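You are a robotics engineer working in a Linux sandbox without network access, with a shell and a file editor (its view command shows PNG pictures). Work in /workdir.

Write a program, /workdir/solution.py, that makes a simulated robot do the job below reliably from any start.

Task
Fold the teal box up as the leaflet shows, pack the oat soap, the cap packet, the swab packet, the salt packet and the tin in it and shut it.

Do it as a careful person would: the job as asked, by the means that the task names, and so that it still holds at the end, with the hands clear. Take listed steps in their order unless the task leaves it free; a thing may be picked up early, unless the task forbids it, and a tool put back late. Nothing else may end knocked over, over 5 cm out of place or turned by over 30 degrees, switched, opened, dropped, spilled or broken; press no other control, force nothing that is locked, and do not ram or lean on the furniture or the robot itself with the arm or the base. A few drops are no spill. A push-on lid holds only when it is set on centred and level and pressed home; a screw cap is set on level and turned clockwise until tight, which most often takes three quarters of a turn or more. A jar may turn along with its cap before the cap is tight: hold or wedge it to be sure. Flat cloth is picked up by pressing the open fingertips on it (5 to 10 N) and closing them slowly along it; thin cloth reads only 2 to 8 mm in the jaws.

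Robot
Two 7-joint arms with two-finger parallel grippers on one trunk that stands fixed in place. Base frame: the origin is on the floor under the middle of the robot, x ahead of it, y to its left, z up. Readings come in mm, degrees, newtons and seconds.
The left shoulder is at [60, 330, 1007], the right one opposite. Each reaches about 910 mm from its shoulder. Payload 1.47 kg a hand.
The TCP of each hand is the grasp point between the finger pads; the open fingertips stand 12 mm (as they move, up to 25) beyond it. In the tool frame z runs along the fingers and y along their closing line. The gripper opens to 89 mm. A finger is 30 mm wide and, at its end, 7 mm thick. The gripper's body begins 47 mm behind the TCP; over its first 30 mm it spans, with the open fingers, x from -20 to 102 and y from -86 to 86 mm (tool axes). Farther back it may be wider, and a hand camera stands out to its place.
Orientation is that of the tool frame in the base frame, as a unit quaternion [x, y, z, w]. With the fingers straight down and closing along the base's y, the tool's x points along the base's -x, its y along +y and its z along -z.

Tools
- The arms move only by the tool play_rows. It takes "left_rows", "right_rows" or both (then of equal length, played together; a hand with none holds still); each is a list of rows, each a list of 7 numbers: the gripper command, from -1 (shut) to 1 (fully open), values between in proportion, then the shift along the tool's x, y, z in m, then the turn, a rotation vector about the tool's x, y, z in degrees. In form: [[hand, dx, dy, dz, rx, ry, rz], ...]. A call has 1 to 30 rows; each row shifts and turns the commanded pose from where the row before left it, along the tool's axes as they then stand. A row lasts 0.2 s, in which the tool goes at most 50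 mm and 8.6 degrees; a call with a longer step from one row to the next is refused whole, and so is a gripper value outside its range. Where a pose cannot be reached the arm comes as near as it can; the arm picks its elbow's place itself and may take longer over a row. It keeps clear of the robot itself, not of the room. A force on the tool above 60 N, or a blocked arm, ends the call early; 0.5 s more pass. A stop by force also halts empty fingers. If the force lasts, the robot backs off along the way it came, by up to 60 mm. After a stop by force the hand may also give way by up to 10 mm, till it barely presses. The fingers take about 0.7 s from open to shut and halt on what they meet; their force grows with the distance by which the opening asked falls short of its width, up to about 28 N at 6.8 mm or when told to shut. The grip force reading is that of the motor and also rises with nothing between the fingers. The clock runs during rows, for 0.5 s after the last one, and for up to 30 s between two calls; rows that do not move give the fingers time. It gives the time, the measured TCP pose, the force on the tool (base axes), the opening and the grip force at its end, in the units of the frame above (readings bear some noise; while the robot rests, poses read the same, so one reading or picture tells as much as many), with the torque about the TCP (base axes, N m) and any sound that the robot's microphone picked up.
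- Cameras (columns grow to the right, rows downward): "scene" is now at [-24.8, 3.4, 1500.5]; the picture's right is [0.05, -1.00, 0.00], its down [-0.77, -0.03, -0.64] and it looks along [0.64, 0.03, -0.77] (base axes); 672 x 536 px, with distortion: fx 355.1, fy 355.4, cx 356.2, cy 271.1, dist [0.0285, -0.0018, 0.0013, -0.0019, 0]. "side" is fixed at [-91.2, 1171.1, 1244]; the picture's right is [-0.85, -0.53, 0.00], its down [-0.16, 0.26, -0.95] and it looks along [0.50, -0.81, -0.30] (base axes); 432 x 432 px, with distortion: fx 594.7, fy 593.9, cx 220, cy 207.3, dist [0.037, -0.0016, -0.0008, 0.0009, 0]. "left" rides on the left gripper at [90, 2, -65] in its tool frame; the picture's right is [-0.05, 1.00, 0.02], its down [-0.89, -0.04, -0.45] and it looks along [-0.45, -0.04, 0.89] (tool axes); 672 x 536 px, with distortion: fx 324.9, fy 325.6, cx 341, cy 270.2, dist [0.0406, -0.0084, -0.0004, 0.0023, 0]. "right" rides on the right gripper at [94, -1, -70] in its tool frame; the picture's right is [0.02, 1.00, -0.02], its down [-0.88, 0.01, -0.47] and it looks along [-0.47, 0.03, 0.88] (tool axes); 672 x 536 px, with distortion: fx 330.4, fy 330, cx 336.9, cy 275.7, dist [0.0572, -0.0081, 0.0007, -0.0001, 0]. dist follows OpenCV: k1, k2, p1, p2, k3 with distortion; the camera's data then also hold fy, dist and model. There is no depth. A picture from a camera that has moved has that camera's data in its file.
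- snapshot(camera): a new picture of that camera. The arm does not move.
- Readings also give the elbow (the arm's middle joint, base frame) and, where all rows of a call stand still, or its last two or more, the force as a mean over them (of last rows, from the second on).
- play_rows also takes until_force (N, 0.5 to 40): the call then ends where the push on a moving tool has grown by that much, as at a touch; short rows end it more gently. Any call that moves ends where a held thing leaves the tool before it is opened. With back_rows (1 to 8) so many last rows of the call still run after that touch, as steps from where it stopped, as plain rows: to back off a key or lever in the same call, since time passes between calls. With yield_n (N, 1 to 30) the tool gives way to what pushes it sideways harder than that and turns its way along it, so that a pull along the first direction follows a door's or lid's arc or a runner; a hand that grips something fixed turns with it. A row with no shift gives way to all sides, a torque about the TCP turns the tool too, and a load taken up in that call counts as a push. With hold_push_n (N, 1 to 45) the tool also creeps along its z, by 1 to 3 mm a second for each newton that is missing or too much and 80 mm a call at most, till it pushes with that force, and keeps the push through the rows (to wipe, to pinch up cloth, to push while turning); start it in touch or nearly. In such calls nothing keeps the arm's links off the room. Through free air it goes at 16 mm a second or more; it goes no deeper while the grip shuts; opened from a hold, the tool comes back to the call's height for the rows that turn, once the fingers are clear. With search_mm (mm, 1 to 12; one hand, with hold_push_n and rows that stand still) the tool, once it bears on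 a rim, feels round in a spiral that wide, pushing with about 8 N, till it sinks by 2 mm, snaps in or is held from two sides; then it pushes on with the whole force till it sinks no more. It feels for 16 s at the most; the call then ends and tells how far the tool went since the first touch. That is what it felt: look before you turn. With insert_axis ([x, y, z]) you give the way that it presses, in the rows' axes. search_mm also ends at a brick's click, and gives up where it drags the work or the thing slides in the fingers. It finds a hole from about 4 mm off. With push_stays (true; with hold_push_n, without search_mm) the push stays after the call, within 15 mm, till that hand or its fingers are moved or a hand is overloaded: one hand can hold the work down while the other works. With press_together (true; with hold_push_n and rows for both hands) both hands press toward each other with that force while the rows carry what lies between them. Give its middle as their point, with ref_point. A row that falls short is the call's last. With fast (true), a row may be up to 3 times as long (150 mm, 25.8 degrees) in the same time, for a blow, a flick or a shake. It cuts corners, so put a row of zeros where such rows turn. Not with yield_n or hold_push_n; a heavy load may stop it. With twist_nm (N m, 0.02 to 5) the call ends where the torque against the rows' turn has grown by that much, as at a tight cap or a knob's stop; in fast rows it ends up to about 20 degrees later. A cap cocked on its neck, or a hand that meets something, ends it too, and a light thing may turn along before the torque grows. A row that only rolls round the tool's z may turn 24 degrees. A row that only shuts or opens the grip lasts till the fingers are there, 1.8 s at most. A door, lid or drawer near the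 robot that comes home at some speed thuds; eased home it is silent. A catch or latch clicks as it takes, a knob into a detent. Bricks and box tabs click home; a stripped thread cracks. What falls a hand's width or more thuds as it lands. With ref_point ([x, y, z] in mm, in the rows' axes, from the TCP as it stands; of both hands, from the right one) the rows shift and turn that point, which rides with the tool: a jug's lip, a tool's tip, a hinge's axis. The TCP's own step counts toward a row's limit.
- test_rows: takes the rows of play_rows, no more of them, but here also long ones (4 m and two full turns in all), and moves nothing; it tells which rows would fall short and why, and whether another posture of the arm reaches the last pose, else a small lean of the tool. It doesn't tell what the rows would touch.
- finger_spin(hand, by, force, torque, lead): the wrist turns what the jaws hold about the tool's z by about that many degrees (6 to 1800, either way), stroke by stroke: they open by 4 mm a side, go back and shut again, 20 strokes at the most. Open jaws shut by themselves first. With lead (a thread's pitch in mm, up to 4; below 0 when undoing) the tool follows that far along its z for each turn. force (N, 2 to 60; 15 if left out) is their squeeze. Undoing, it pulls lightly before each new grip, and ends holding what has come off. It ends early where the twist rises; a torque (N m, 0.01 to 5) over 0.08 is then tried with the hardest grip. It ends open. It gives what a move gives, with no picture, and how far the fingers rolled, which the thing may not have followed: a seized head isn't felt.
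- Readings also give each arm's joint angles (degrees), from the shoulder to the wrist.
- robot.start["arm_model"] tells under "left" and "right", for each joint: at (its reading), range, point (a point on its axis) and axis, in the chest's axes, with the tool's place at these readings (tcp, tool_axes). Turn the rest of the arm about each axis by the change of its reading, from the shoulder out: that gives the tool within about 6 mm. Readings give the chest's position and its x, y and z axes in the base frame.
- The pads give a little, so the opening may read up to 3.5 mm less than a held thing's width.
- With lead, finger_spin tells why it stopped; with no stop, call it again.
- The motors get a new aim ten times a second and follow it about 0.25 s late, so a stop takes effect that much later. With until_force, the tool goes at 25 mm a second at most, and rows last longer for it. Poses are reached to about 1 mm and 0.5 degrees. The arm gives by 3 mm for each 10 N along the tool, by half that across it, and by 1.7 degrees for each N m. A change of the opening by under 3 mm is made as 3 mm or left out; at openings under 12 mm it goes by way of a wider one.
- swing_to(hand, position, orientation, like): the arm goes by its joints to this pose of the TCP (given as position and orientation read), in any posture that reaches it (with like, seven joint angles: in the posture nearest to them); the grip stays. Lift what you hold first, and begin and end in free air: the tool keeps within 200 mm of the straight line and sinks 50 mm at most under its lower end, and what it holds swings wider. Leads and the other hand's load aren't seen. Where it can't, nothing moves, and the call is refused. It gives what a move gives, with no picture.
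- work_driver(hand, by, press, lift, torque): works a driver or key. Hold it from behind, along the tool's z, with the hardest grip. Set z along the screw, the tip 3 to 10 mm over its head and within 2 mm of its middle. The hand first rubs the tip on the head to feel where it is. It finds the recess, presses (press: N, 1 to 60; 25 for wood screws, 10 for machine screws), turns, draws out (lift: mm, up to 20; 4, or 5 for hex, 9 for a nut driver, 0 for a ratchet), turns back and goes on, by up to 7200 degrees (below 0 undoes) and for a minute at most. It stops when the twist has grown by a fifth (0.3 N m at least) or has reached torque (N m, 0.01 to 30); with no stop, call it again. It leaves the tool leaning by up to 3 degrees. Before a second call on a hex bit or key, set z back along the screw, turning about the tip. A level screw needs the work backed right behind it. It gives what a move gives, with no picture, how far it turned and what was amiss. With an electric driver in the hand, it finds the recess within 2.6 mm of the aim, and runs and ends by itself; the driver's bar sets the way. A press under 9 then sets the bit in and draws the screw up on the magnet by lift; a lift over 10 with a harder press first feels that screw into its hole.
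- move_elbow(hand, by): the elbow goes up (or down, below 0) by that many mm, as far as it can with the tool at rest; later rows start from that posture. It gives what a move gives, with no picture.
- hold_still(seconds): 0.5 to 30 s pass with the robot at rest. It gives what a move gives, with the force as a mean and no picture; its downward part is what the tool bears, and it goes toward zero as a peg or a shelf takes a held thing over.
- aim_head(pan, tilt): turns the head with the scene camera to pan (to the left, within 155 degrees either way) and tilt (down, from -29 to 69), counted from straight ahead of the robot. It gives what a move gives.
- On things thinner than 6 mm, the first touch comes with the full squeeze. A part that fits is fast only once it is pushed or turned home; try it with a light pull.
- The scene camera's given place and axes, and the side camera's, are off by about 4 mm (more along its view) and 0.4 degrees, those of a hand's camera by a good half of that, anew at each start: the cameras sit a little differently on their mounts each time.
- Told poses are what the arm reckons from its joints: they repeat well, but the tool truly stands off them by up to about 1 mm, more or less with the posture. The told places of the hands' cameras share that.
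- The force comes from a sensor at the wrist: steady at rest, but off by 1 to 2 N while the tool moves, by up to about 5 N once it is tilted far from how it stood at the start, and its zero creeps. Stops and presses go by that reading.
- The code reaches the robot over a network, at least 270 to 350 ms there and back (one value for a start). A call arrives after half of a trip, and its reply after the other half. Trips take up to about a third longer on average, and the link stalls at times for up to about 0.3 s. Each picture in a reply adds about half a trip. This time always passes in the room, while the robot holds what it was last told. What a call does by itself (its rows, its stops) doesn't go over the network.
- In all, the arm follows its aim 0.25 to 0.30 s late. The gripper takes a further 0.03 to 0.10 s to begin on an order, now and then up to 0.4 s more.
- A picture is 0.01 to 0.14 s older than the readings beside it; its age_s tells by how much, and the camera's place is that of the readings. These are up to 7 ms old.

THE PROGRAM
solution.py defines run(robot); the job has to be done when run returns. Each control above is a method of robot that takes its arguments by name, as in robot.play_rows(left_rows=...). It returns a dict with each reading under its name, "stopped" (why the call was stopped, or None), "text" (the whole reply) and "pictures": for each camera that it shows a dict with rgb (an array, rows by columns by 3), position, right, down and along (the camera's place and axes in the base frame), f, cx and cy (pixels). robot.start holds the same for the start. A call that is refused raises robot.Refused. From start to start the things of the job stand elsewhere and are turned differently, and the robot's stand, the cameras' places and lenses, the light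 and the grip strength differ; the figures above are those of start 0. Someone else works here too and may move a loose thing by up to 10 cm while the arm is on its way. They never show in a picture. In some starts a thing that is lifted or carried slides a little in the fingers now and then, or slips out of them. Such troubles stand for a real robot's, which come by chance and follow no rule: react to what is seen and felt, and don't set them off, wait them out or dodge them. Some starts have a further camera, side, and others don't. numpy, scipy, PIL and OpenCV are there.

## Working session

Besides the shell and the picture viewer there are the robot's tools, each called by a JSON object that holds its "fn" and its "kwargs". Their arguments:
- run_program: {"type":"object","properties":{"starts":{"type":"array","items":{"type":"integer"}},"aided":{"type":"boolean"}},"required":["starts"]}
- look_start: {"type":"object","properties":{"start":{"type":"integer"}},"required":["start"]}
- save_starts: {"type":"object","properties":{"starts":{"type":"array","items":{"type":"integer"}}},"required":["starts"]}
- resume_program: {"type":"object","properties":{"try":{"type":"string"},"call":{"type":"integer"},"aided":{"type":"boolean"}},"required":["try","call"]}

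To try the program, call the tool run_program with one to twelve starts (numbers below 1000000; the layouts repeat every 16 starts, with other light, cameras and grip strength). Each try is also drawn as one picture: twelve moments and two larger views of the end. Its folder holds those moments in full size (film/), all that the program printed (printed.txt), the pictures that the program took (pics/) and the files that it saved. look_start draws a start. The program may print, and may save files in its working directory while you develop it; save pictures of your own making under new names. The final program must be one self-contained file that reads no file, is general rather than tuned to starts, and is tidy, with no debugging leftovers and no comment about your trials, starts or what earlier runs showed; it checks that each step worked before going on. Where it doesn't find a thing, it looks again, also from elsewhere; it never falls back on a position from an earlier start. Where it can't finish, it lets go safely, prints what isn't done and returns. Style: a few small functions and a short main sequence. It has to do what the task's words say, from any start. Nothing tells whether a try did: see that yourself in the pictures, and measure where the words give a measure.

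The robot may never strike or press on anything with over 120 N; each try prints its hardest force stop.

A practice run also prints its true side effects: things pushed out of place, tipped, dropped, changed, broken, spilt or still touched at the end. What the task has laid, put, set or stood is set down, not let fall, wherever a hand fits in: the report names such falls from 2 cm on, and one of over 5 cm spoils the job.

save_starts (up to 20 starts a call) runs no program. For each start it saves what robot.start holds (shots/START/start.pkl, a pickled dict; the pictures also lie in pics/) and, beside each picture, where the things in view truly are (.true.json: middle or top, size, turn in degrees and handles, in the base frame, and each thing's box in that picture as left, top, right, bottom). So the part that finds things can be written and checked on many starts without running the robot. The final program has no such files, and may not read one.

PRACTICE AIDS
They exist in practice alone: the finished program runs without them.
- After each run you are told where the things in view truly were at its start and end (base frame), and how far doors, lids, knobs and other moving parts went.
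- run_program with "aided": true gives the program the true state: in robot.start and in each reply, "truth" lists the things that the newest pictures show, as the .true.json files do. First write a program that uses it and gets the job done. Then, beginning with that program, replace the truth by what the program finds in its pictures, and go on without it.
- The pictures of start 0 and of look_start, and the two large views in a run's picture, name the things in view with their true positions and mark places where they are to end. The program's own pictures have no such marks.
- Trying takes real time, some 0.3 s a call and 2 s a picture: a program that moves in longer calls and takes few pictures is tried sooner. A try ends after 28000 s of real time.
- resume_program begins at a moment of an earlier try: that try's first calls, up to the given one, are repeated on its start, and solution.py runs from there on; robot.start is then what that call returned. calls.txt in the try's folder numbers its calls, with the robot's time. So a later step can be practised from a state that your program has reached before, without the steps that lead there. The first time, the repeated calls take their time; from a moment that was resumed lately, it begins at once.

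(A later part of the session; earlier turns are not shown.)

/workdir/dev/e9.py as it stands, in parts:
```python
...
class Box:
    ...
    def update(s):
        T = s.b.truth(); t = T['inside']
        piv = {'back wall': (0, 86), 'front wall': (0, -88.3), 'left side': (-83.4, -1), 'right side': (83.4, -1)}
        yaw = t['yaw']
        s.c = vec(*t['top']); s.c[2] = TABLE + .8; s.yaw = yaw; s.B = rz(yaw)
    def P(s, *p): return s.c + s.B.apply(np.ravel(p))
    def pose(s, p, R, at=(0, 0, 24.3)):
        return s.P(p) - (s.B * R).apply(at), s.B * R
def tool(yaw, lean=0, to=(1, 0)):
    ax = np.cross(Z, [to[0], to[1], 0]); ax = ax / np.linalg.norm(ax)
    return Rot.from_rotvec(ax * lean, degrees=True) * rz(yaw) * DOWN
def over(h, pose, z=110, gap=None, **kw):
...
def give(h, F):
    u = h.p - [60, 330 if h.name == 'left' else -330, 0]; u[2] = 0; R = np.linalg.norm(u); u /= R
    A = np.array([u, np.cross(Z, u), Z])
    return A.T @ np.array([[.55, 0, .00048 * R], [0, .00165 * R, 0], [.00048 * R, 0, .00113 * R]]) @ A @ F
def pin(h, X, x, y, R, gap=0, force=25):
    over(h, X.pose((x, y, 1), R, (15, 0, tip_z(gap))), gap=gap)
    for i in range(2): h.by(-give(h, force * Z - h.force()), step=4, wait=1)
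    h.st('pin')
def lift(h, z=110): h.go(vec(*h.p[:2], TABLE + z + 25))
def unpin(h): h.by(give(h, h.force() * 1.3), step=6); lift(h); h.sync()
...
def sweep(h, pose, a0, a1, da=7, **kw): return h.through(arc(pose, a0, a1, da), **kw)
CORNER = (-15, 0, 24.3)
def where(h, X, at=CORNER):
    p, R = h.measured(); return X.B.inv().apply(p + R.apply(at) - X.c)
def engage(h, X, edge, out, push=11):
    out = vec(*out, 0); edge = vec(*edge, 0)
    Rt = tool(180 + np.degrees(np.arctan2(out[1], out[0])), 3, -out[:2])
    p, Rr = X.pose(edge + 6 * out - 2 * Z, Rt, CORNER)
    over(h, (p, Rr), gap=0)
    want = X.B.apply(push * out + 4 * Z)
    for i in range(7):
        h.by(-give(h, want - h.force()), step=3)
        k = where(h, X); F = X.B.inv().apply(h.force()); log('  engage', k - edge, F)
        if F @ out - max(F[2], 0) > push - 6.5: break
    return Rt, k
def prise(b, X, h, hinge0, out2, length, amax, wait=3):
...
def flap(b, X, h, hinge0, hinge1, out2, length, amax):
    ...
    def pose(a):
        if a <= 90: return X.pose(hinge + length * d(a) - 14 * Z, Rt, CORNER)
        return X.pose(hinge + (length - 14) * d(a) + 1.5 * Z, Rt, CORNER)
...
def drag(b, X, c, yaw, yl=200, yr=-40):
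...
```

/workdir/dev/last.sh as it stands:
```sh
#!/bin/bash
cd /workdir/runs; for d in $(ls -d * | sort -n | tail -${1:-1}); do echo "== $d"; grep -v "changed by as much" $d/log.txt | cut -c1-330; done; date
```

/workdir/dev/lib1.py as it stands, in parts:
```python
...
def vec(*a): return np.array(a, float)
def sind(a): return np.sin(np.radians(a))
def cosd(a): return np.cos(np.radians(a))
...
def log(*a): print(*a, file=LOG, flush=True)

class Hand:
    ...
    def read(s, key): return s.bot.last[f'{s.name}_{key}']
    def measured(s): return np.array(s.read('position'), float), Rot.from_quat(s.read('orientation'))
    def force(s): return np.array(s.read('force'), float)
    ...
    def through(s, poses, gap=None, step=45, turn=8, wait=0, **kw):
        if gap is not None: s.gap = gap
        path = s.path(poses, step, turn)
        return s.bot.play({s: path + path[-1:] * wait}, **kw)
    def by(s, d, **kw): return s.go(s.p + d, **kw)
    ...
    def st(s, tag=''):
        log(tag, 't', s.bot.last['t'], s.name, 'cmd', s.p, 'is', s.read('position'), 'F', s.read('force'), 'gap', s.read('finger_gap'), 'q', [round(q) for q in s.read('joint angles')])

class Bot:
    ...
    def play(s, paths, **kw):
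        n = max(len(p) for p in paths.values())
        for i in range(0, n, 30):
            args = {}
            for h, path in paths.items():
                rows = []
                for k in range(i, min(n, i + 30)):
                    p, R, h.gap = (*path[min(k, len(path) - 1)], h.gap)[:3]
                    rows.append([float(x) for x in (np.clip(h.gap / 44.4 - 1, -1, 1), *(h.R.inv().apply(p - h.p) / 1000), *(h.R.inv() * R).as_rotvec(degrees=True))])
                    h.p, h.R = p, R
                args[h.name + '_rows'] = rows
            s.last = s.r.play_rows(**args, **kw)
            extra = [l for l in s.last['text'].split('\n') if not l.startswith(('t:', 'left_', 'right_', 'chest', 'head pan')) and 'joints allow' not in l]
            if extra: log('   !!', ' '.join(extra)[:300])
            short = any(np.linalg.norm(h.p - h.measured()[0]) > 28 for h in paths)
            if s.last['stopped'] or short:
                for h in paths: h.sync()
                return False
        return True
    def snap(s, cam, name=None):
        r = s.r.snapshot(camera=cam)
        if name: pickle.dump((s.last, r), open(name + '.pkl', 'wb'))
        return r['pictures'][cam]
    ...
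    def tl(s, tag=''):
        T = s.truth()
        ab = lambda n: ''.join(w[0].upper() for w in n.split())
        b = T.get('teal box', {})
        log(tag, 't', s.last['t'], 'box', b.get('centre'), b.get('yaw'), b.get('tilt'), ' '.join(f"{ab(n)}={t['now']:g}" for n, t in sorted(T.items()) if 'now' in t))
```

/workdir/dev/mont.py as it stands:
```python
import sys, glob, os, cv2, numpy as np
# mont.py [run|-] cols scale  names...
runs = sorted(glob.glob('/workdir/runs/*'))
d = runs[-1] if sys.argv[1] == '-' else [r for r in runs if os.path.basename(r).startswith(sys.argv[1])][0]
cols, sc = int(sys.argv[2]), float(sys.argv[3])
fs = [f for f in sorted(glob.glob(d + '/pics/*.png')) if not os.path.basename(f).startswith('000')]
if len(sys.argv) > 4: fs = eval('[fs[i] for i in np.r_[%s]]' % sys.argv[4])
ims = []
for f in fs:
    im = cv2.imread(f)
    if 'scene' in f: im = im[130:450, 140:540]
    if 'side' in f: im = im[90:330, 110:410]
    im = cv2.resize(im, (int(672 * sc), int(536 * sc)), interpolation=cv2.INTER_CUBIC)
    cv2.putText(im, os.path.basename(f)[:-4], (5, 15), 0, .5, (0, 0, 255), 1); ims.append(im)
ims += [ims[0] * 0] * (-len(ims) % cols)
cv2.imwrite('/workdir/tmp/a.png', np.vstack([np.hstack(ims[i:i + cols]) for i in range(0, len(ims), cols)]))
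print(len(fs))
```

{"fn": "resume_program", "kwargs": {"try": "042_start12", "call": 104, "aided": true}}

```text
start 12: the program ran to its end; ended at 289 s after 20 calls; force stops 0; side effects: guest box is still touched; picture: runs/043_start12/film.png
truly, at the start (base frame, mm): teal box middle [436.0, -2.0, 747.0], turned 2.0 degrees; oat soap middle [665.0, -271.0, 756.0], turned 60.0 degrees; teal box inside top [436.0, -1.0, 748.0], turned 2.0 degrees; cap packet middle [547.0, 392.0, 755.0], turned 48.0 degrees; swab packet middle [532.0, -316.0, 755.0], turned 29.0 degrees; salt packet middle [751.0, -38.0, 755.0], turned 144.0 degrees; tin middle [474.0, 375.0, 755.0], turned 161.0 degrees; teal box inner wall middle [440.0, -175.0, 747.0], turned to -0.0 degrees (shut 90.0, open 0.0); teal box right front ear middle [549.0, -113.0, 747.0], turned to -0.0 degrees (shut 90.0, open 0.0); teal box wall top middle [440.0, -146.0, 747.0], turned to -0.0 degrees (shut 90.0, open 0.0); teal box front wall middle [439.0, -116.0, 747.0], turned to -0.0 degrees (shut 90.0, open 0.0); teal box lid middle [430.0, 222.0, 747.0], turned to 0.0 degrees (shut 90.0, open 0.0); teal box back wall middle [433.0, 112.0, 747.0], turned to -0.0 degrees (shut 90.0, open 0.0); teal box left lid wing middle [328.0, 224.0, 747.0], turned to 0.0 degrees (shut 90.0, open 0.0); teal box right lid wing middle [531.0, 229.0, 747.0], turned to 0.0 degrees (shut 90.0, open 0.0); teal box right side middle [546.0, 1.0, 747.0], turned to -0.0 degrees (shut 90.0, open 0.0)
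truly, at the end (base frame, mm): teal box middle [482.0, -8.0, 747.0], turned -1.0 degrees; oat soap middle [665.0, -271.0, 756.0], turned 60.0 degrees; teal box inside top [482.0, -7.0, 748.0], turned -1.0 degrees; cap packet middle [547.0, 392.0, 755.0], turned 48.0 degrees; swab packet middle [532.0, -316.0, 755.0], turned 29.0 degrees; salt packet middle [751.0, -38.0, 755.0], turned 144.0 degrees; tin middle [474.0, 375.0, 755.0], turned 161.0 degrees; teal box left back ear middle [428.0, 78.0, 774.0], turned to 88.8 degrees (shut 90.0, open 0.0); teal box right back ear middle [538.0, 76.0, 774.0], turned to 89.5 degrees (shut 90.0, open 0.0); teal box back wall middle [483.0, 106.0, 747.0], turned to 0.0 degrees (shut 90.0, open 0.0); teal box wall top middle [481.0, -93.0, 801.0], turned to 90.9 degrees (shut 90.0, open 0.0); teal box left side middle [398.0, -7.0, 774.0], turned to 89.4 degrees (shut 90.0, open 0.0); teal box right side middle [565.0, -9.0, 774.0], turned to 89.4 degrees (shut 90.0, open 0.0); teal box inner wall middle [481.0, -90.0, 774.0], turned to 88.4 degrees (shut 90.0, open 0.0); teal box front wall middle [480.0, -95.0, 774.0], turned to 89.5 degrees (shut 90.0, open 0.0); teal box right front ear middle [535.0, -93.0, 774.0], turned to 89.6 degrees (shut 90.0, open 0.0)
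truly, parts that move: teal box inner wall turns from 90 (shut) to 0 (open) degrees: -0 at the start, -0 to 105.4 on the way, 88.4 at the end; teal box right front ear turns from 90 (shut) to 0 (open) degrees: -0 at the start, -0 to 90.6 on the way, 89.6 at the end; teal box wall top turns from 90 (shut) to 0 (open) degrees: -0 at the start, -0 to 91 on the way, 90.9 at the end; teal box front wall turns from 90 (shut) to 0 (open) degrees: -0 at the start, -0 to 90.6 on the way, 89.5 at the end; teal box lid turns from 90 (shut) to 0 (open) degrees: 0 at the start, 0 to 0 on the way, 0 at the end; teal box back wall turns from 90 (shut) to 0 (open) degrees: -0 at the start, -0 to -0 on the way, 0 at the end; teal box left lid wing turns from 90 (shut) to 0 (open) degrees: 0 at the start, 0 to 0 on the way, 0 at the end; teal box right lid wing turns from 90 (shut) to 0 (open) degrees: 0 at the start, 0 to 0 on the way, 0 at the end
```

```bash
cd /workdir && dev/last.sh | sed 's/ q .*//; s/ [LR]BE=[0-9.]*//g; s/box .* BW=0//'
```

```text
== 043_start12
 t 262.5 right cmd [480.6 -88.3 782. ] is [480.8, -88.1, 782.6] F [0.3, -0.5, 4.6] gap 16.0
 t 262.5  FW=89.4 IW=81.8 LFE=89.6 LS=89.5 RFE=89.6 WT=86.2
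 t 264.1 right cmd [480.5 -93.3 781.3] is [480.8, -92.5, 782.4] F [0.8, -0.3, 5.7] gap 6.4
 t 264.1  FW=89.9 IW=105.4 LFE=89.6 LS=89 RFE=89.6 WT=75
t: 264.1
left_position: [481.7, 45.3, 775.7]
left_orientation: [0.697, 0.683, -0.149, 0.161]
left_force: [-0.1, 1.6, 25.3]
left_wrist_torque: [0.11, 0.05, -0.04]
left_finger_gap: 0.0
left_grasp_force: 18.1
left_joint angles: [0.6, 24.1, 29.5, 129.7, 33.1, 19.7, 85.1]
left_elbow: [221.0, 302.2, 1256.1]
right_position: [480.8, -92.5, 782.4]
right_orientation: [1.0, -0.008, -0.001, 0.002]
right_force: [0.8, -0.3, 5.7]
right_wrist_torque: [-0.04, 0.06, 0.11]
right_finger_gap: 6.4
right_grasp_force: 18.0
right_joint angles: [-98.6, -32.4, 126.6, 123.1, 38.7, 43.3, 3.3]
right_elbow: [129.0, -154.9, 1236.9]
right joints allow a turn about the tool's z of: [190.0, -200.0]
chest position: [-0.4, -0.0, 1007.0]
chest axes: [[1.0, 0.0, 0.0005], [0.0, 1.0, 0.0], [-0.0005, 0.0, 1.0]]
head pan, tilt: [0.7, 53.1]
 t 265.8 right cmd [480.5 -93.3 781.3] is [480.8, -92.5, 782.4] F [0.5, -0.3, 5.7] gap 6.4
 t 265.8  FW=90 IW=105.2 LFE=89.6 LS=89 RFE=89.6 WT=75.2
17.3
 t 267.5 right cmd [480.5 -93.3 781.3] is [480.8, -92.5, 782.4] F [0.7, -0.2, 5.8] gap 6.4
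 t 267.5  FW=90 IW=105.1 LFE=89.6 LS=89 RFE=89.6 WT=75.2
17.7
 t 269.1 right cmd [480.5 -93.3 781.3] is [480.8, -92.5, 782.4] F [0.5, -0.4, 5.8] gap 6.4
 t 269.1  FW=90 IW=105.1 LFE=89.6 LS=89 RFE=89.6 WT=75.2
17.4
 t 270.2 right cmd [480.5 -93.3 783.3] is [480.8, -92.5, 782.4] F [0.6, -0.4, 3.1] gap 6.4
 t 270.2  FW=90 IW=105.1 LFE=89.6 LS=89 RFE=89.6 WT=75.3
 t 271.3 right cmd [480.5 -93.3 785.3] is [480.7, -92.5, 782.4] F [2.2, 0.5, -2.5] gap 6.4
 t 271.3  FW=90 IW=105 LFE=89.6 LS=89 RFE=89.6 WT=75.3
 t 272.4 right cmd [480.5 -93.3 781.3] is [480.7, -92.6, 782.4] F [-2.5, -1.4, 6.3] gap 6.4
 t 272.4  FW=90 IW=105 LFE=89.6 LS=89 RFE=89.6 WT=75.4
 t 273.4 right cmd [480.5 -93.3 779.3] is [480.7, -92.6, 782.4] F [-4.8, -2.2, 10.8] gap 6.4
 t 273.4  FW=90 IW=104.9 LFE=89.6 LS=89 RFE=89.6 WT=75.5
 t 274.5 right cmd [480.5 -93.3 777.3] is [480.7, -92.5, 782.4] F [-6.6, -3.2, 16.4] gap 6.4
 t 274.5  FW=90 IW=104.7 LFE=89.6 LS=89 RFE=89.6 WT=75.6
 t 276.1 right cmd [480.7 -81.3 783.3] is [480.3, -81.5, 781.7] F [0.1, 0.1, 0.0] gap 30.4
 t 276.1  FW=89.6 IW=103 LFE=89.6 LS=89 RFE=89.6 WT=76
 t 277.7  FW=89.6 IW=102.6 LS=89 RFE=89.6 RS=88.8 WT=76.5
 t 280.7 right cmd [479.  -93.8 823. ] is [480.4, -92.4, 825.7] F [-0.4, 0.5, 9.2] gap 0.0
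 t 280.7  FW=89.7 IW=91.3 LFE=89.6 LS=89.1 RFE=89.6 WT=88
   !! heard: click, click
 t 282.1 right cmd [476.5 -94.6 817.1] is [480.3, -92.6, 825.5] F [0.9, 0.4, 18.7] gap 0.0
 t 282.1  FW=89.7 IW=91.1 LFE=89.6 LS=89.1 RFE=89.6 WT=88.1
 t 283.6 right cmd [474.8 -95.7 811.2] is [480.2, -92.6, 825.3] F [-0.1, 0.9, 30.2] gap 0.0
 t 283.6  FW=89.7 IW=90 LFE=89.6 LS=89.2 RFE=89.6 WT=90.2
 t 284.9 right cmd [472.7 -96.1 806. ] is [480.2, -91.9, 825.2] F [-0.9, 0.7, 39.7] gap 0.0
 t 284.9  FW=90.5 IW=88.8 LFE=90.6 LS=89.3 RFE=90.6 WT=91
t: 284.9
left_position: [481.6, 45.3, 775.7]
left_orientation: [0.697, 0.683, -0.149, 0.162]
left_force: [0.7, 1.2, 24.1]
left_wrist_torque: [0.08, 0.0, -0.05]
left_finger_gap: 0.0
left_grasp_force: 17.7
left_joint angles: [0.6, 24.1, 29.5, 129.6, 33.2, 19.6, 85.0]
left_elbow: [221.0, 302.2, 1256.1]
right_position: [480.2, -91.9, 825.2]
right_orientation: [1.0, -0.012, 0.004, -0.006]
right_force: [-0.9, 0.7, 39.7]
right_wrist_torque: [0.02, 0.38, 0.0]
right_finger_gap: 0.0
right_grasp_force: 18.5
right_joint angles: [-92.8, -27.5, 119.5, 123.4, 34.0, 46.9, 6.7]
right_elbow: [113.0, -174.0, 1255.1]
right joints allow a turn about the tool's z of: [190.0, -200.0]
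chest position: [-0.8, 0.2, 1007.0]
chest axes: [[1.0, 0.0, 0.001], [0.0, 1.0, -0.0001], [-0.001, 0.0001, 1.0]]
head pan, tilt: [0.7, 53.1] dict_keys(['stopped', 'text', 't', 'left_position', 'left_orientation', 'left_force', 'left_wrist_torque', 'left_finger_gap', 'left_grasp_force', 'left_joint angles', 'left_elbow', 'right_position', 'right_orientation', 'right_force', 'right_wrist_torque', 'right_finger_gap', 'right_grasp_force', 'rig
 t 288.8  FW=89.5 IW=88.4 LS=89.4 RFE=89.6 RS=89.4 WT=90.9
=== done fork 288.8
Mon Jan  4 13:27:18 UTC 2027
```

```bash
cd /workdir
tail -3 runs/043*/calls.txt; cat > dev/x2.py <<'EOF'
def shift(b, X):
    unpin(b.L); drag(b, X, (485, -90), 0)
def wings(b, X):
    L, R = b.L, b.R
    over(L, X.pose((100, 380, 110), tool(180)))
    pin(R, X, 0, 228, tool(90, 28, (0, -1))); b.tl(); X.update()
    for s in (1, -1): flap(b, X, L, (80.3 * s, 240), (80.3 * s, 281), (s, 0), 46.2, 170)
    flap(b, X, L, (0, 306.8), (0, 306.8), (0, 1), 46.2, 174)
    b.snap('left'); unpin(R); b.snap('right')
STAGES = (shift, wings,)
EOF
cat dev/lib1.py dev/e9.py dev/x2.py > solution.py
```

```text
122 287.6 s play_rows
123 288.8 s play_rows
124 289.1 s snapshot
```

{"fn": "resume_program", "kwargs": {"try": "043_start12", "call": 123, "aided": true}}

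```text
start 12: the program ran to its end; ended at 424 s after 49 calls; force stops 0; side effects: none; picture: runs/044_start12/film.png
truly, at the start (base frame, mm): teal box middle [436.0, -2.0, 747.0], turned 2.0 degrees; oat soap middle [665.0, -271.0, 756.0], turned 60.0 degrees; teal box inside top [436.0, -1.0, 748.0], turned 2.0 degrees; cap packet middle [547.0, 392.0, 755.0], turned 48.0 degrees; swab packet middle [532.0, -316.0, 755.0], turned 29.0 degrees; salt packet middle [751.0, -38.0, 755.0], turned 144.0 degrees; tin middle [474.0, 375.0, 755.0], turned 161.0 degrees; teal box inner wall middle [440.0, -175.0, 747.0], turned to -0.0 degrees (shut 90.0, open 0.0); teal box right front ear middle [549.0, -113.0, 747.0], turned to -0.0 degrees (shut 90.0, open 0.0); teal box wall top middle [440.0, -146.0, 747.0], turned to -0.0 degrees (shut 90.0, open 0.0); teal box front wall middle [439.0, -116.0, 747.0], turned to -0.0 degrees (shut 90.0, open 0.0); teal box lid middle [430.0, 222.0, 747.0], turned to 0.0 degrees (shut 90.0, open 0.0); teal box back wall middle [433.0, 112.0, 747.0], turned to -0.0 degrees (shut 90.0, open 0.0); teal box left lid wing middle [328.0, 224.0, 747.0], turned to 0.0 degrees (shut 90.0, open 0.0); teal box right lid wing middle [531.0, 229.0, 747.0], turned to 0.0 degrees (shut 90.0, open 0.0); teal box right side middle [546.0, 1.0, 747.0], turned to -0.0 degrees (shut 90.0, open 0.0)
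truly, at the end (base frame, mm): teal box middle [487.0, -84.0, 747.0], turned 0.0 degrees; oat soap middle [665.0, -271.0, 756.0], turned 60.0 degrees; cap packet middle [547.0, 392.0, 755.0], turned 48.0 degrees; swab packet middle [532.0, -316.0, 755.0], turned 29.0 degrees; salt packet middle [751.0, -38.0, 755.0], turned 144.0 degrees; tin middle [474.0, 375.0, 755.0], turned 161.0 degrees; teal box lid flap middle [486.0, 222.0, 770.0], turned to 96.2 degrees (shut 90.0, open 0.0); teal box lid middle [486.0, 141.0, 747.0], turned to 0.0 degrees (shut 90.0, open 0.0); teal box right lid wing middle [564.0, 145.0, 768.0], turned to 96.2 degrees (shut 90.0, open 0.0); teal box left lid wing middle [385.0, 144.0, 747.0], turned to 0.5 degrees (shut 90.0, open 0.0); teal box back wall middle [487.0, 30.0, 747.0], turned to -0.0 degrees (shut 90.0, open 0.0); teal box right back ear middle [542.0, 1.0, 774.0], turned to 89.4 degrees (shut 90.0, open 0.0); teal box left back ear middle [432.0, 1.0, 774.0], turned to 88.6 degrees (shut 90.0, open 0.0); teal box right side middle [571.0, -84.0, 774.0], turned to 89.4 degrees (shut 90.0, open 0.0); teal box left side middle [404.0, -85.0, 774.0], turned to 89.4 degrees (shut 90.0, open 0.0); teal box inner wall middle [488.0, -166.0, 774.0], turned to 88.4 degrees (shut 90.0, open 0.0)
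truly, parts that move: teal box inner wall turns from 90 (shut) to 0 (open) degrees: -0 at the start, -0 to 105.4 on the way, 88.4 at the end; teal box right front ear turns from 90 (shut) to 0 (open) degrees: -0 at the start, -0 to 90.6 on the way, 89.6 at the end; teal box wall top turns from 90 (shut) to 0 (open) degrees: -0 at the start, -0 to 91 on the way, 90.9 at the end; teal box front wall turns from 90 (shut) to 0 (open) degrees: -0 at the start, -0 to 90.5 on the way, 89.5 at the end; teal box lid turns from 90 (shut) to 0 (open) degrees: 0 at the start, 0 to 0 on the way, 0 at the end; teal box back wall turns from 90 (shut) to 0 (open) degrees: -0 at the start, -0 to -0 on the way, -0 at the end; teal box left lid wing turns from 90 (shut) to 0 (open) degrees: 0 at the start, 0 to 0.5 on the way, 0.5 at the end; teal box right lid wing turns from 90 (shut) to 0 (open) degrees: 0 at the start, 0 to 164.8 on the way, 96.2 at the end
```

```bash
cd /workdir && dev/last.sh | sed 's/ gap .*//; s/ [LR][BF]E=[0-9.]*//g'; python3 dev/mont.py - 2 1
```

```text
== 044_start12
 t 302.3 left cmd [485.5 193.  768.3] is [486.4, 192.1, 771.9] F [-3.0, 1.1, 8.4]
 t 302.3 right cmd [481.3 -47.  768.3] is [481.2, -46.3, 771.7] F [-1.7, -0.6, 5.2]
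 t 305.0 left cmd [485.  110.  768.3] is [487.4, 110.4, 772.0] F [0.3, 3.5, 7.2]
 t 305.0 right cmd [ 485.  -130.   768.3] is [485.7, -127.6, 771.8] F [-0.1, 2.7, 7.1]
dragged t 305.0 box [487.0, -83.0, 747.0] 0.0 0 BW=-0 FW=89.5 IW=88.4 LS=89.4 L=0 RS=89.4 WT=90.9
 t 306.8 box [487.0, -84.0, 747.0] 0.0 0 BW=-0 FW=89.5 IW=88.4 LS=89.4 L=0 RS=89.4 WT=90.9
=== done shift 306.8
pin t 317.3 right cmd [480.7 143.3 756.6] is [485.9, 147.3, 775.2] F [1.2, 1.6, 23.5]
 t 317.3 box [487.0, -84.0, 747.0] 0.0 0 BW=-0 LLW=0.1 LS=89.4 L=0 LF=0 RLW=0.1 RS=89.4
  engage [ 3.7 -1.4 -1. ] [4.5 0.6 6.6]
  engage [ 1.7 -1.4 -1.1] [4.5 1.4 6.8]
  engage [-0.9 -2.1 -1.2] [6.3 0.3 5.6]
  engage [-0.8 -2.  -1.2] [10.4 -0.1  3.6]
70 t 329.4 left cmd [590.9 157.7 808.2] is [596.1, 156.3, 814.8] F [5.3, -0.4, 6.6]
 t 329.4 box [486.0, -84.0, 747.0] 0.0 0 BW=-0 LLW=0.1 LS=89.4 L=0 LF=0.1 RLW=67.8 RS=89.4
let go t 331.9 box [486.0, -84.0, 747.0] 0.0 0 BW=-0 LLW=0.1 L=0 LF=0.1 RLW=33.2 RS=89.4
max t 343.3 left cmd [549.3 199.  779.1] is [550.4, 198.3, 780.4] F [-0.1, 0.5, 2.0]
 t 343.3 box [486.0, -84.0, 747.0] 0.0 0 BW=-0 LLW=0.1 LS=89.4 L=0 LF=0.1 RLW=164.8 RS=89.4
rest t 348.3 box [486.0, -84.0, 747.0] 0.0 0 BW=-0 LLW=0.1 LS=89.4 L=0 LF=0.1 RLW=96.2 RS=89.4
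  engage [-1.9  1.5 -0. ] [-2.7 -0.2 -0.2]
  engage [-1.   2.1 -1.1] [-8.7  0.   0.8]
70 t 365.8 left cmd [374.6 159.2 813.4] is [376.0, 159.1, 813.3] F [0.1, 0.2, -0.1]
 t 365.8 box [487.0, -84.0, 747.0] 0.0 0 BW=-0 LLW=0.5 LS=89.4 L=0 LF=0.1 RLW=96.2 RS=89.4
let go t 368.4 box [487.0, -84.0, 747.0] 0.0 0 BW=-0 LLW=0.5 LS=89.4 L=0 LF=0.1 RLW=96.2 RS=89.4
max t 379.8 left cmd [423.7 198.  779.1] is [424.9, 197.8, 778.9] F [0.3, 0.0, -0.2]
 t 379.8 box [487.0, -84.0, 747.0] 0.0 0 BW=-0 LLW=0.5 LS=89.4 L=0 LF=0.1 RLW=96.2 RS=89.4
rest t 384.0 box [487.0, -84.0, 747.0] 0.0 0 BW=-0 LLW=0.5 LS=89.4 L=0 LF=0.1 RLW=96.2 RS=89.4
  engage [ 1.1  1.  -1.2] [1.5 5.7 4.1]
  engage [ 1.1  1.  -1.2] [ 0.3 11.4  4.2]
70 t 400.9 left cmd [486.8 253.7 812.1] is [488.2, 255.2, 814.8] F [-1.4, 4.6, 7.0]
 t 400.9 box [488.0, -85.0, 747.0] 0.0 0 BW=-0 LLW=0.5 LS=89.4 L=0 LF=68.4 RLW=96.2 RS=89.4
let go t 404.2 box [487.0, -85.0, 747.0] 0.0 0 BW=-0 LLW=0.5 LS=89.4 L=0 LF=33.4 RLW=96.2 RS=89.4
max t 415.8 left cmd [487.  205.5 776.9] is [489.2, 208.0, 781.2] F [0.1, 8.4, 5.9]
 t 415.8 box [488.0, -85.0, 747.0] 0.0 0 BW=-0 LLW=0.5 LS=89.4 L=0 LF=163.7 RLW=96.2 RS=89.4
rest t 420.0 box [488.0, -85.0, 747.0] 0.0 0 BW=-0 LLW=0.5 LS=89.4 L=0 LF=96.2 RLW=96.2 RS=89.4
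=== done wings 423.8
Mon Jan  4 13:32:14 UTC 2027
2
```

View /workdir/tmp/a.png

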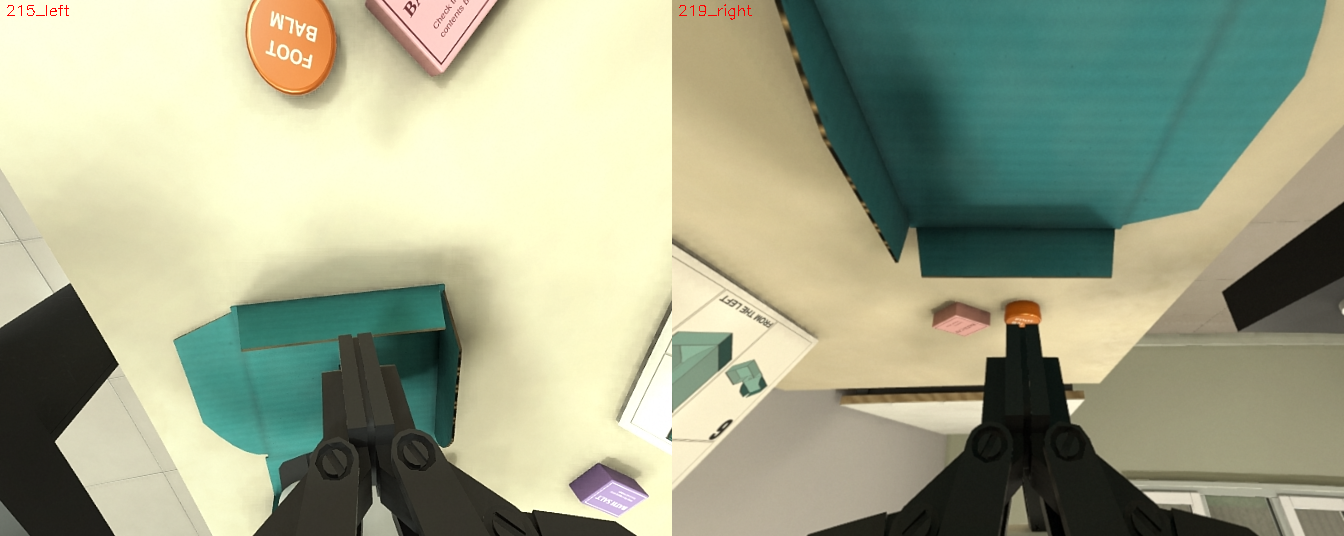

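```bash
cd /workdir && tail -6 runs/044*/calls.txt; python3 - <<'EOF'
s=open('dev/e9.py').read()
old=s[s.index("    want = X.B.apply(push * out + 4 * Z)"):s.index("    return Rt, k")]
new='''    for i in range(5):
        if h.force()[2] > 2.5: break
        h.by(-give(h, 4 * Z) - .5 * Z, step=3)
    want = X.B.apply(push * out + 5 * Z)
    for i in range(7):
        h.by(-give(h, want - h.force()), step=3)
        k = where(h, X); F = X.B.inv().apply(h.force()); log('  engage', k - edge, F)
        if F @ out - F[2] > push - 7.5 and F[2] > 2.5: break
'''
open('dev/e9.py','w').write(s.replace(old,new))
EOF
cat > dev/x2.py <<'EOF'
def wings(b, X):
    L, R = b.L, b.R
    flap(b, X, L, (-80.3, 240), (-80.3, 281), (-1, 0), 46.2, 170)
    unpin(R); over(R, X.pose((0, -45, 110), tool(90)))
    def pose(a): return X.pose(vec(0, 306.8 + 32 * cosd(a), 1.5 + 32 * sind(a)), tool(270), CORNER)
    over(L, pose(60)); sweep(L, pose, 60, 190, 8, wait=20); L.st(); b.tl()
    sweep(L, pose, 190, 70, 12); lift(L); b.tl(); X.update()
def back(b, X):
    L, R = b.L, b.R
    pin(R, X, 0, -45, tool(90, 20, (0, -1))); X.update()
    prise(b, X, L, (0, 140.1), (0, 1), 167.7, 50)
    def pose(a, r, lean): return X.pose((0, 86 + r * cosd(a), r * sind(a)), tool(270, lean, (0, 1)), CORNER)
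    way = [(7, 235, 25), (8, 200, 28), (22, 180, 40), (40, 150, 55), (55, 110, 60), (80, 100, 60), (108, 100, 50), (80, 100, 60), (40, 110, 60), (30, 250, 30)]
    L.through([pose(*way[0])], step=8)
    for a, c in zip(way, way[1:]):
        L.through([pose(*f) for f in np.linspace(a, c, 6)[1:]]); L.st(str(c)); b.tl()
    lift(L, 230); b.snap('scene'); b.snap('left')
STAGES = (wings, back)
EOF
cat dev/lib1.py dev/e9.py dev/x2.py > solution.py
```

```text
167 418.7 s play_rows
168 420.0 s play_rows
169 420.3 s snapshot
170 422.1 s play_rows
171 423.8 s play_rows
172 424.1 s snapshot
```

{"fn": "resume_program", "kwargs": {"try": "044_start12", "call": 168, "aided": true}}

```text
start 12: the program ran to its end; ended at 527 s after 54 calls; force stops 0; side effects: guest box is still touched; picture: runs/045_start12/film.png
truly, at the start (base frame, mm): teal box middle [436.0, -2.0, 747.0], turned 2.0 degrees; oat soap middle [665.0, -271.0, 756.0], turned 60.0 degrees; teal box inside top [436.0, -1.0, 748.0], turned 2.0 degrees; cap packet middle [547.0, 392.0, 755.0], turned 48.0 degrees; swab packet middle [532.0, -316.0, 755.0], turned 29.0 degrees; salt packet middle [751.0, -38.0, 755.0], turned 144.0 degrees; tin middle [474.0, 375.0, 755.0], turned 161.0 degrees; teal box inner wall middle [440.0, -175.0, 747.0], turned to -0.0 degrees (shut 90.0, open 0.0); teal box right front ear middle [549.0, -113.0, 747.0], turned to -0.0 degrees (shut 90.0, open 0.0); teal box wall top middle [440.0, -146.0, 747.0], turned to -0.0 degrees (shut 90.0, open 0.0); teal box front wall middle [439.0, -116.0, 747.0], turned to -0.0 degrees (shut 90.0, open 0.0); teal box lid middle [430.0, 222.0, 747.0], turned to 0.0 degrees (shut 90.0, open 0.0); teal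 box back wall middle [433.0, 112.0, 747.0], turned to -0.0 degrees (shut 90.0, open 0.0); teal box left lid wing middle [328.0, 224.0, 747.0], turned to 0.0 degrees (shut 90.0, open 0.0); teal box right lid wing middle [531.0, 229.0, 747.0], turned to 0.0 degrees (shut 90.0, open 0.0); teal box right side middle [546.0, 1.0, 747.0], turned to -0.0 degrees (shut 90.0, open 0.0)
truly, at the end (base frame, mm): teal box middle [487.0, -86.0, 747.0], turned 0.0 degrees; oat soap middle [665.0, -271.0, 756.0], turned 60.0 degrees; teal box inside top [487.0, -85.0, 748.0], turned 0.0 degrees; cap packet middle [547.0, 392.0, 755.0], turned 48.0 degrees; swab packet middle [532.0, -316.0, 755.0], turned 29.0 degrees; salt packet middle [751.0, -38.0, 755.0], turned 144.0 degrees; tin middle [474.0, 375.0, 755.0], turned 161.0 degrees; teal box inner wall middle [487.0, -168.0, 774.0], turned to 88.4 degrees (shut 90.0, open 0.0); teal box front wall middle [487.0, -174.0, 774.0], turned to 89.5 degrees (shut 90.0, open 0.0); teal box wall top middle [487.0, -171.0, 801.0], turned to 90.8 degrees (shut 90.0, open 0.0); teal box right front ear middle [542.0, -171.0, 774.0], turned to 89.6 degrees (shut 90.0, open 0.0); teal box left front ear middle [433.0, -171.0, 774.0], turned to 89.6 degrees (shut 90.0, open 0.0); teal box right side middle [571.0, -86.0, 774.0], turned to 89.3 degrees (shut 90.0, open 0.0); teal box left side middle [403.0, -87.0, 774.0], turned to 89.3 degrees (shut 90.0, open 0.0); teal box right back ear middle [541.0, -1.0, 774.0], turned to 89.3 degrees (shut 90.0, open 0.0); teal box left back ear middle [431.0, -1.0, 774.0], turned to 88.6 degrees (shut 90.0, open 0.0)
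truly, parts that move: teal box inner wall turns from 90 (shut) to 0 (open) degrees: -0 at the start, -0 to 88.4 on the way, 88.4 at the end; teal box right front ear turns from 90 (shut) to 0 (open) degrees: -0 at the start, -0 to 89.6 on the way, 89.6 at the end; teal box wall top turns from 90 (shut) to 0 (open) degrees: -0 at the start, -0 to 90.9 on the way, 90.8 at the end; teal box front wall turns from 90 (shut) to 0 (open) degrees: -0 at the start, -0 to 89.5 on the way, 89.5 at the end; teal box lid turns from 90 (shut) to 0 (open) degrees: 0 at the start, 0 to 50.4 on the way, 0 at the end; teal box back wall turns from 90 (shut) to 0 (open) degrees: -0 at the start, -0 to -0 on the way, -0 at the end; teal box left lid wing turns from 90 (shut) to 0 (open) degrees: 0 at the start, 0 to 0.5 on the way, 0.5 at the end; teal box right lid wing turns from 90 (shut) to 0 (open) degrees: 0 at the start, 0 to 164.8 on the way, 96.1 at the end
```

```bash
cd /workdir && dev/last.sh | sed 's/ gap .*//; s/ [LR][BF]E=[0-9.]*//g'; python3 dev/mont.py - 2 1
```

```text
== 045_start12
   !! left hand out of reach, approached as far as the arm can: row 20 (row 20: the arm would meet the other arm; short by 5.0 mm and 8.0 degrees)
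  engage [ 39.5  58.7 100.1] [ 0.1  0.2 -0.1]
  engage [44.8 58.8 99.3] [ 0.4 -0.2 -0.1]
  engage [50.7 59.8 99.7] [ 0.1  0.  -0.1]
  engage [55.2 60.7 99. ] [ 0.3 -0.1 -0.1]
  engage [61.  61.5 98.8] [ 0.5  0.  -0.4]
  engage [67.1 62.4 98.9] [ 0.5  0.2 -0.2]
  engage [72.8 62.2 98.3] [ 0.2  0.2 -0.1]
70 t 443.5 left cmd [471.9 206.4 910.3] is [471.8, 206.6, 910.2] F [0.2, 0.0, -0.2]
 t 443.5 box [488.0, -85.0, 747.0] 0.0 0 BW=-0 LLW=0.5 LS=89.4 L=0 LF=96.2 RLW=96.2 RS=89.3
   !! left hand out of reach, approached as far as the arm can: row 4 (row 4: the arm would meet the other arm; short by 9.0 mm and 8.0 degrees) the right wrist leant on something, up to 5 N
let go t 445.1 box [488.0, -85.0, 747.0] 0.0 0 BW=-0 LLW=0.5 LS=89.4 L=0 LF=96.2 RLW=96.2 RS=89.3
   !! left hand out of reach, approached as far as the arm can: row 1 (row 1: the arm would meet the other arm; short by 13.0 mm and 8.0 degrees)
   !! left hand out of reach, approached as far as the arm can: row 1 (row 1: the arm would meet the other arm; short by 11.0 mm and 7.0 degrees)
max t 447.3 left cmd [455.3 199.  896. ] is [455.3, 199.0, 896.0] F [2.9, 2.3, 0.7]
 t 447.3 box [488.0, -85.0, 747.0] 0.0 0 BW=-0 LLW=0.5 LS=89.4 L=0 LF=96.2 RLW=96.2 RS=89.3
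   !! left hand out of reach, approached as far as the arm can: row 1 (row 1: the arm would meet the other arm; short by 9.0 mm and 8.0 degrees)
   !! left hand out of reach, approached as far as the arm can: row 1 (row 1: the arm would meet the other arm; short by 15.0 mm and 0.0 degrees)
rest t 449.5 box [488.0, -85.0, 747.0] 0.0 0 BW=-0 LLW=0.5 LS=89.4 L=0 LF=96.2 RLW=96.2 RS=89.3
   !! right hand out of reach, approached as far as the arm can: row 4 (row 4: the arm would meet the other arm; short by 5.0 mm and 0.0 degrees) the right wrist leant on something, up to 5 N
   !! right hand out of reach, approached as far as the arm can: row 1 (row 1: the arm would meet the other arm; short by 41.0 mm and 0.0 degrees)
   !! right hand out of reach, approached as far as the arm can: row 1 (row 1: the arm would meet the other arm; short by 35.0 mm and 0.0 degrees)
 t 473.3 left cmd [488.  207.3 767.2] is [487.3, 210.2, 782.5] F [-0.4, 5.5, 3.9]
 t 473.3 box [486.0, -84.0, 747.0] 0.0 0 BW=-0 LLW=0.5 LS=89.3 L=0 LF=160.6 RLW=96.2 RS=89.3
 t 477.8 box [487.0, -84.0, 747.0] 0.0 0 BW=-0 LLW=0.5 LS=89.3 L=0 LF=96.2 RLW=96.2 RS=89.3
=== done wings 477.8
pin t 485.3 right cmd [ 484.8 -123.1  764.5] is [487.3, -122.0, 774.8] F [-2.7, 1.2, 23.9]
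  engage [-5.5  0.3 -1.2] [-0.6  2.7  2.7]
  engage [-5.4  0.1 -1.2] [0.1 9.8 5.7]
70 t 500.2 left cmd [480.7 174.2 883. ] is [481.0, 175.3, 899.9] F [2.1, 4.2, 4.1]
 t 500.2 box [487.0, -86.0, 747.0] 0.0 0 FW=89.5 IW=88.4 LS=89.3 L=50.4 LF=97.4 RS=89.3 WT=90.8
let go t 504.1 box [487.0, -86.0, 747.0] 0.0 0 FW=89.5 IW=88.4 LS=89.3 L=11 LF=96.4 RS=89.3 WT=90.8
(8, 200, 28) t 507.8 left cmd [487.  225.7 789.2] is [486.1, 225.4, 803.7] F [0.1, 0.7, 0.1]
 t 507.8 box [487.0, -86.0, 747.0] 0.0 0 FW=89.5 IW=88.4 LS=89.3 L=9 LF=133.1 RS=89.3 WT=90.8
(22, 180, 40) t 510.5 left cmd [487.  197.  823.4] is [484.9, 196.4, 837.5] F [0.1, 0.8, 0.0]
 t 510.5 box [487.0, -86.0, 747.0] 0.0 0 FW=89.5 IW=88.4 LS=89.3 L=14.2 LF=126.4 RS=89.3 WT=90.8
(40, 150, 55) t 512.3 left cmd [487.  146.4 845.1] is [485.5, 145.8, 858.5] F [0.2, 0.3, -0.6]
 t 512.3 box [487.0, -86.0, 747.0] 0.0 0 FW=89.5 IW=88.4 LS=89.3 L=14.9 LF=96.5 RS=89.3 WT=90.8
(55, 110, 60) t 514.2 left cmd [487.   94.6 836.3] is [484.3, 94.3, 849.0] F [0.2, 1.0, -0.1]
 t 514.2 box [487.0, -86.0, 747.0] 0.0 0 FW=89.5 IW=88.4 LS=89.3 L=13.2 RLW=96.1 RS=89.3 WT=90.8
(80, 100, 60) t 516.1 left cmd [487.   48.9 844.6] is [484.1, 48.4, 856.5] F [0.1, 0.4, -0.5]
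 t 516.1 box [487.0, -86.0, 747.0] 0.0 0 BW=-0 FW=89.5 IW=88.4 LS=89.3 RS=89.3 WT=90.8
(108, 100, 50) t 518.0 left cmd [487.    0.4 846.2] is [483.6, -0.6, 858.7] F [0.3, 0.4, -0.7]
 t 518.0 box [487.0, -86.0, 747.0] 0.0 0 FW=89.5 IW=88.4 LS=89.3 RS=89.3 WT=90.8
(80, 100, 60) t 519.8 left cmd [487.   48.9 844.6] is [483.8, 48.3, 857.3] F [0.2, 0.2, -0.6]
 t 519.8 box [487.0, -86.0, 747.0] 0.0 0 BW=-0 FW=89.5 IW=88.4 LS=89.3 RS=89.3 WT=90.8
(40, 110, 60) t 521.7 left cmd [487.  115.8 816.9] is [484.5, 115.7, 830.2] F [0.0, -0.1, -0.4]
 t 521.7 box [487.0, -86.0, 747.0] 0.0 0 FW=89.5 IW=88.4 LS=89.3 L=0 RLW=96.1 RS=89.3 WT=90.8
(30, 250, 30) t 524.4 left cmd [487.  244.6 885.5] is [486.2, 243.0, 899.6] F [0.3, -0.1, -0.1]
 t 524.4 box [487.0, -86.0, 747.0] 0.0 0 FW=89.5 IW=88.4 LS=89.3 LF=77.2 RS=89.3 WT=90.8
=== done back 525.8
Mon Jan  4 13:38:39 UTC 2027
2
```

```bash
cd /workdir && python3 - <<'EOF'
s=open('dev/lib1.py').read()
s=s.replace("short = any(np.linalg.norm(h.p - h.measured()[0]) > 28 for h in paths)","short = 'out of reach' in s.last['text']")
s=s.replace("                return False\n","                raise RuntimeError('stopped')\n")
open('dev/lib1.py','w').write(s)
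s=open('dev/x2.py').read()
s=s.replace("    flap(b, X, L, (-80.3","    over(L, X.pose((0, 480, 110), tool(270))); over(L, X.pose((0, 480, 110), tool(0))); L.st(); R.st()\n    flap(b, X, L, (-80.3")
s=s.replace("167.7, 50)","167.7, 62)").replace("(7, 235, 25), (8, 200, 28)","(4.5, 238, 25), (5, 205, 28)")
open('dev/x2.py','w').write(s)
EOF
cat dev/lib1.py dev/e9.py dev/x2.py > solution.py
```

```text
(no output)
```

{"fn": "resume_program", "kwargs": {"try": "044_start12", "call": 168, "aided": true}}

```text
start 12: the program crashed; ended at 420 s after 0 calls; force stops 0; side effects: guest box lid is still touched; picture: runs/046_start12/film.png
truly, at the start (base frame, mm): teal box middle [436.0, -2.0, 747.0], turned 2.0 degrees; oat soap middle [665.0, -271.0, 756.0], turned 60.0 degrees; teal box inside top [436.0, -1.0, 748.0], turned 2.0 degrees; cap packet middle [547.0, 392.0, 755.0], turned 48.0 degrees; swab packet middle [532.0, -316.0, 755.0], turned 29.0 degrees; salt packet middle [751.0, -38.0, 755.0], turned 144.0 degrees; tin middle [474.0, 375.0, 755.0], turned 161.0 degrees; teal box inner wall middle [440.0, -175.0, 747.0], turned to -0.0 degrees (shut 90.0, open 0.0); teal box right front ear middle [549.0, -113.0, 747.0], turned to -0.0 degrees (shut 90.0, open 0.0); teal box wall top middle [440.0, -146.0, 747.0], turned to -0.0 degrees (shut 90.0, open 0.0); teal box front wall middle [439.0, -116.0, 747.0], turned to -0.0 degrees (shut 90.0, open 0.0); teal box lid middle [430.0, 222.0, 747.0], turned to 0.0 degrees (shut 90.0, open 0.0); teal box back wall middle [433.0, 112.0, 747.0], turned to -0.0 degrees (shut 90.0, open 0.0); teal box left lid wing middle [328.0, 224.0, 747.0], turned to 0.0 degrees (shut 90.0, open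 0.0); teal box right lid wing middle [531.0, 229.0, 747.0], turned to 0.0 degrees (shut 90.0, open 0.0); teal box right side middle [546.0, 1.0, 747.0], turned to -0.0 degrees (shut 90.0, open 0.0)
truly, at the end (base frame, mm): teal box middle [488.0, -85.0, 747.0], turned 0.0 degrees; oat soap middle [665.0, -271.0, 756.0], turned 60.0 degrees; cap packet middle [547.0, 392.0, 755.0], turned 48.0 degrees; salt packet middle [751.0, -38.0, 755.0], turned 144.0 degrees; tin middle [474.0, 375.0, 755.0], turned 161.0 degrees; teal box lid middle [486.0, 140.0, 747.0], turned to 0.0 degrees (shut 90.0, open 0.0); teal box lid flap middle [486.0, 221.0, 769.0], turned to 96.2 degrees (shut 90.0, open 0.0); teal box right lid wing middle [564.0, 144.0, 768.0], turned to 96.2 degrees (shut 90.0, open 0.0); teal box left lid wing middle [385.0, 143.0, 747.0], turned to 0.5 degrees (shut 90.0, open 0.0); teal box back wall middle [487.0, 30.0, 747.0], turned to -0.0 degrees (shut 90.0, open 0.0); teal box left back ear middle [432.0, 1.0, 774.0], turned to 88.6 degrees (shut 90.0, open 0.0); teal box left side middle [404.0, -85.0, 774.0], turned to 89.4 degrees (shut 90.0, open 0.0); teal box inner wall middle [488.0, -167.0, 774.0], turned to 88.4 degrees (shut 90.0, open 0.0); teal box wall top middle [488.0, -170.0, 801.0], turned to 90.8 degrees (shut 90.0, open 0.0); leaflet middle [843.0, 263.0, 878.0], turned -92.0 degrees
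truly, parts that move: teal box inner wall turns from 90 (shut) to 0 (open) degrees: -0 at the start, -0 to 88.4 on the way, 88.4 at the end; teal box right front ear turns from 90 (shut) to 0 (open) degrees: -0 at the start, -0 to -0 on the way, -0 at the end; teal box wall top turns from 90 (shut) to 0 (open) degrees: -0 at the start, -0 to 90.8 on the way, 90.8 at the end; teal box front wall turns from 90 (shut) to 0 (open) degrees: -0 at the start, -0 to -0 on the way, -0 at the end; teal box lid turns from 90 (shut) to 0 (open) degrees: 0 at the start, 0 to 0 on the way, 0 at the end; teal box back wall turns from 90 (shut) to 0 (open) degrees: -0 at the start, -0 to -0 on the way, -0 at the end; teal box left lid wing turns from 90 (shut) to 0 (open) degrees: 0 at the start, 0 to 0.5 on the way, 0.5 at the end; teal box right lid wing turns from 90 (shut) to 0 (open) degrees: 0 at the start, 0 to 96.2 on the way, 96.2 at the end
Traceback (most recent call last):
  File "solution.py", line 250, in run
    b = Bot(robot); X = Box(b)
                        ~~~^^^
  File "solution.py", line 112, in __init__
    def __init__(s, b): s.b = b; s.update()
                                 ~~~~~~~~^^
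  File "solution.py", line 114, in update
    T = s.b.truth(); t = T['inside']
                         ~^^^^^^^^^^
KeyError: 'inside'
```

```bash
cd /workdir && dev/last.sh | sed 's/ [LR][BF]E=[0-9.]*//g; s/FW=.* LS=/LS=/'; python3 dev/mont.py - 2 1
```

```text
== 046_start12
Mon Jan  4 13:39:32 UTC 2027Traceback (most recent call last):
  File "/workdir/dev/mont.py", line 15, in <module>
    ims += [ims[0] * 0] * (-len(ims) % cols)
            ~~~^^^
IndexError: list index out of range
```

```bash
cd /workdir && python3 - <<'EOF'
s=open('dev/e9.py').read()
s=s.replace("t = T['inside']","t = T['teal box']").replace("s.c = vec(*t['top']);","s.c = vec(*t['centre']) + [0, 1.2, 0];")
open('dev/e9.py','w').write(s)
EOF
cat dev/lib1.py dev/e9.py dev/x2.py > solution.py
```

```text
(no output)
```

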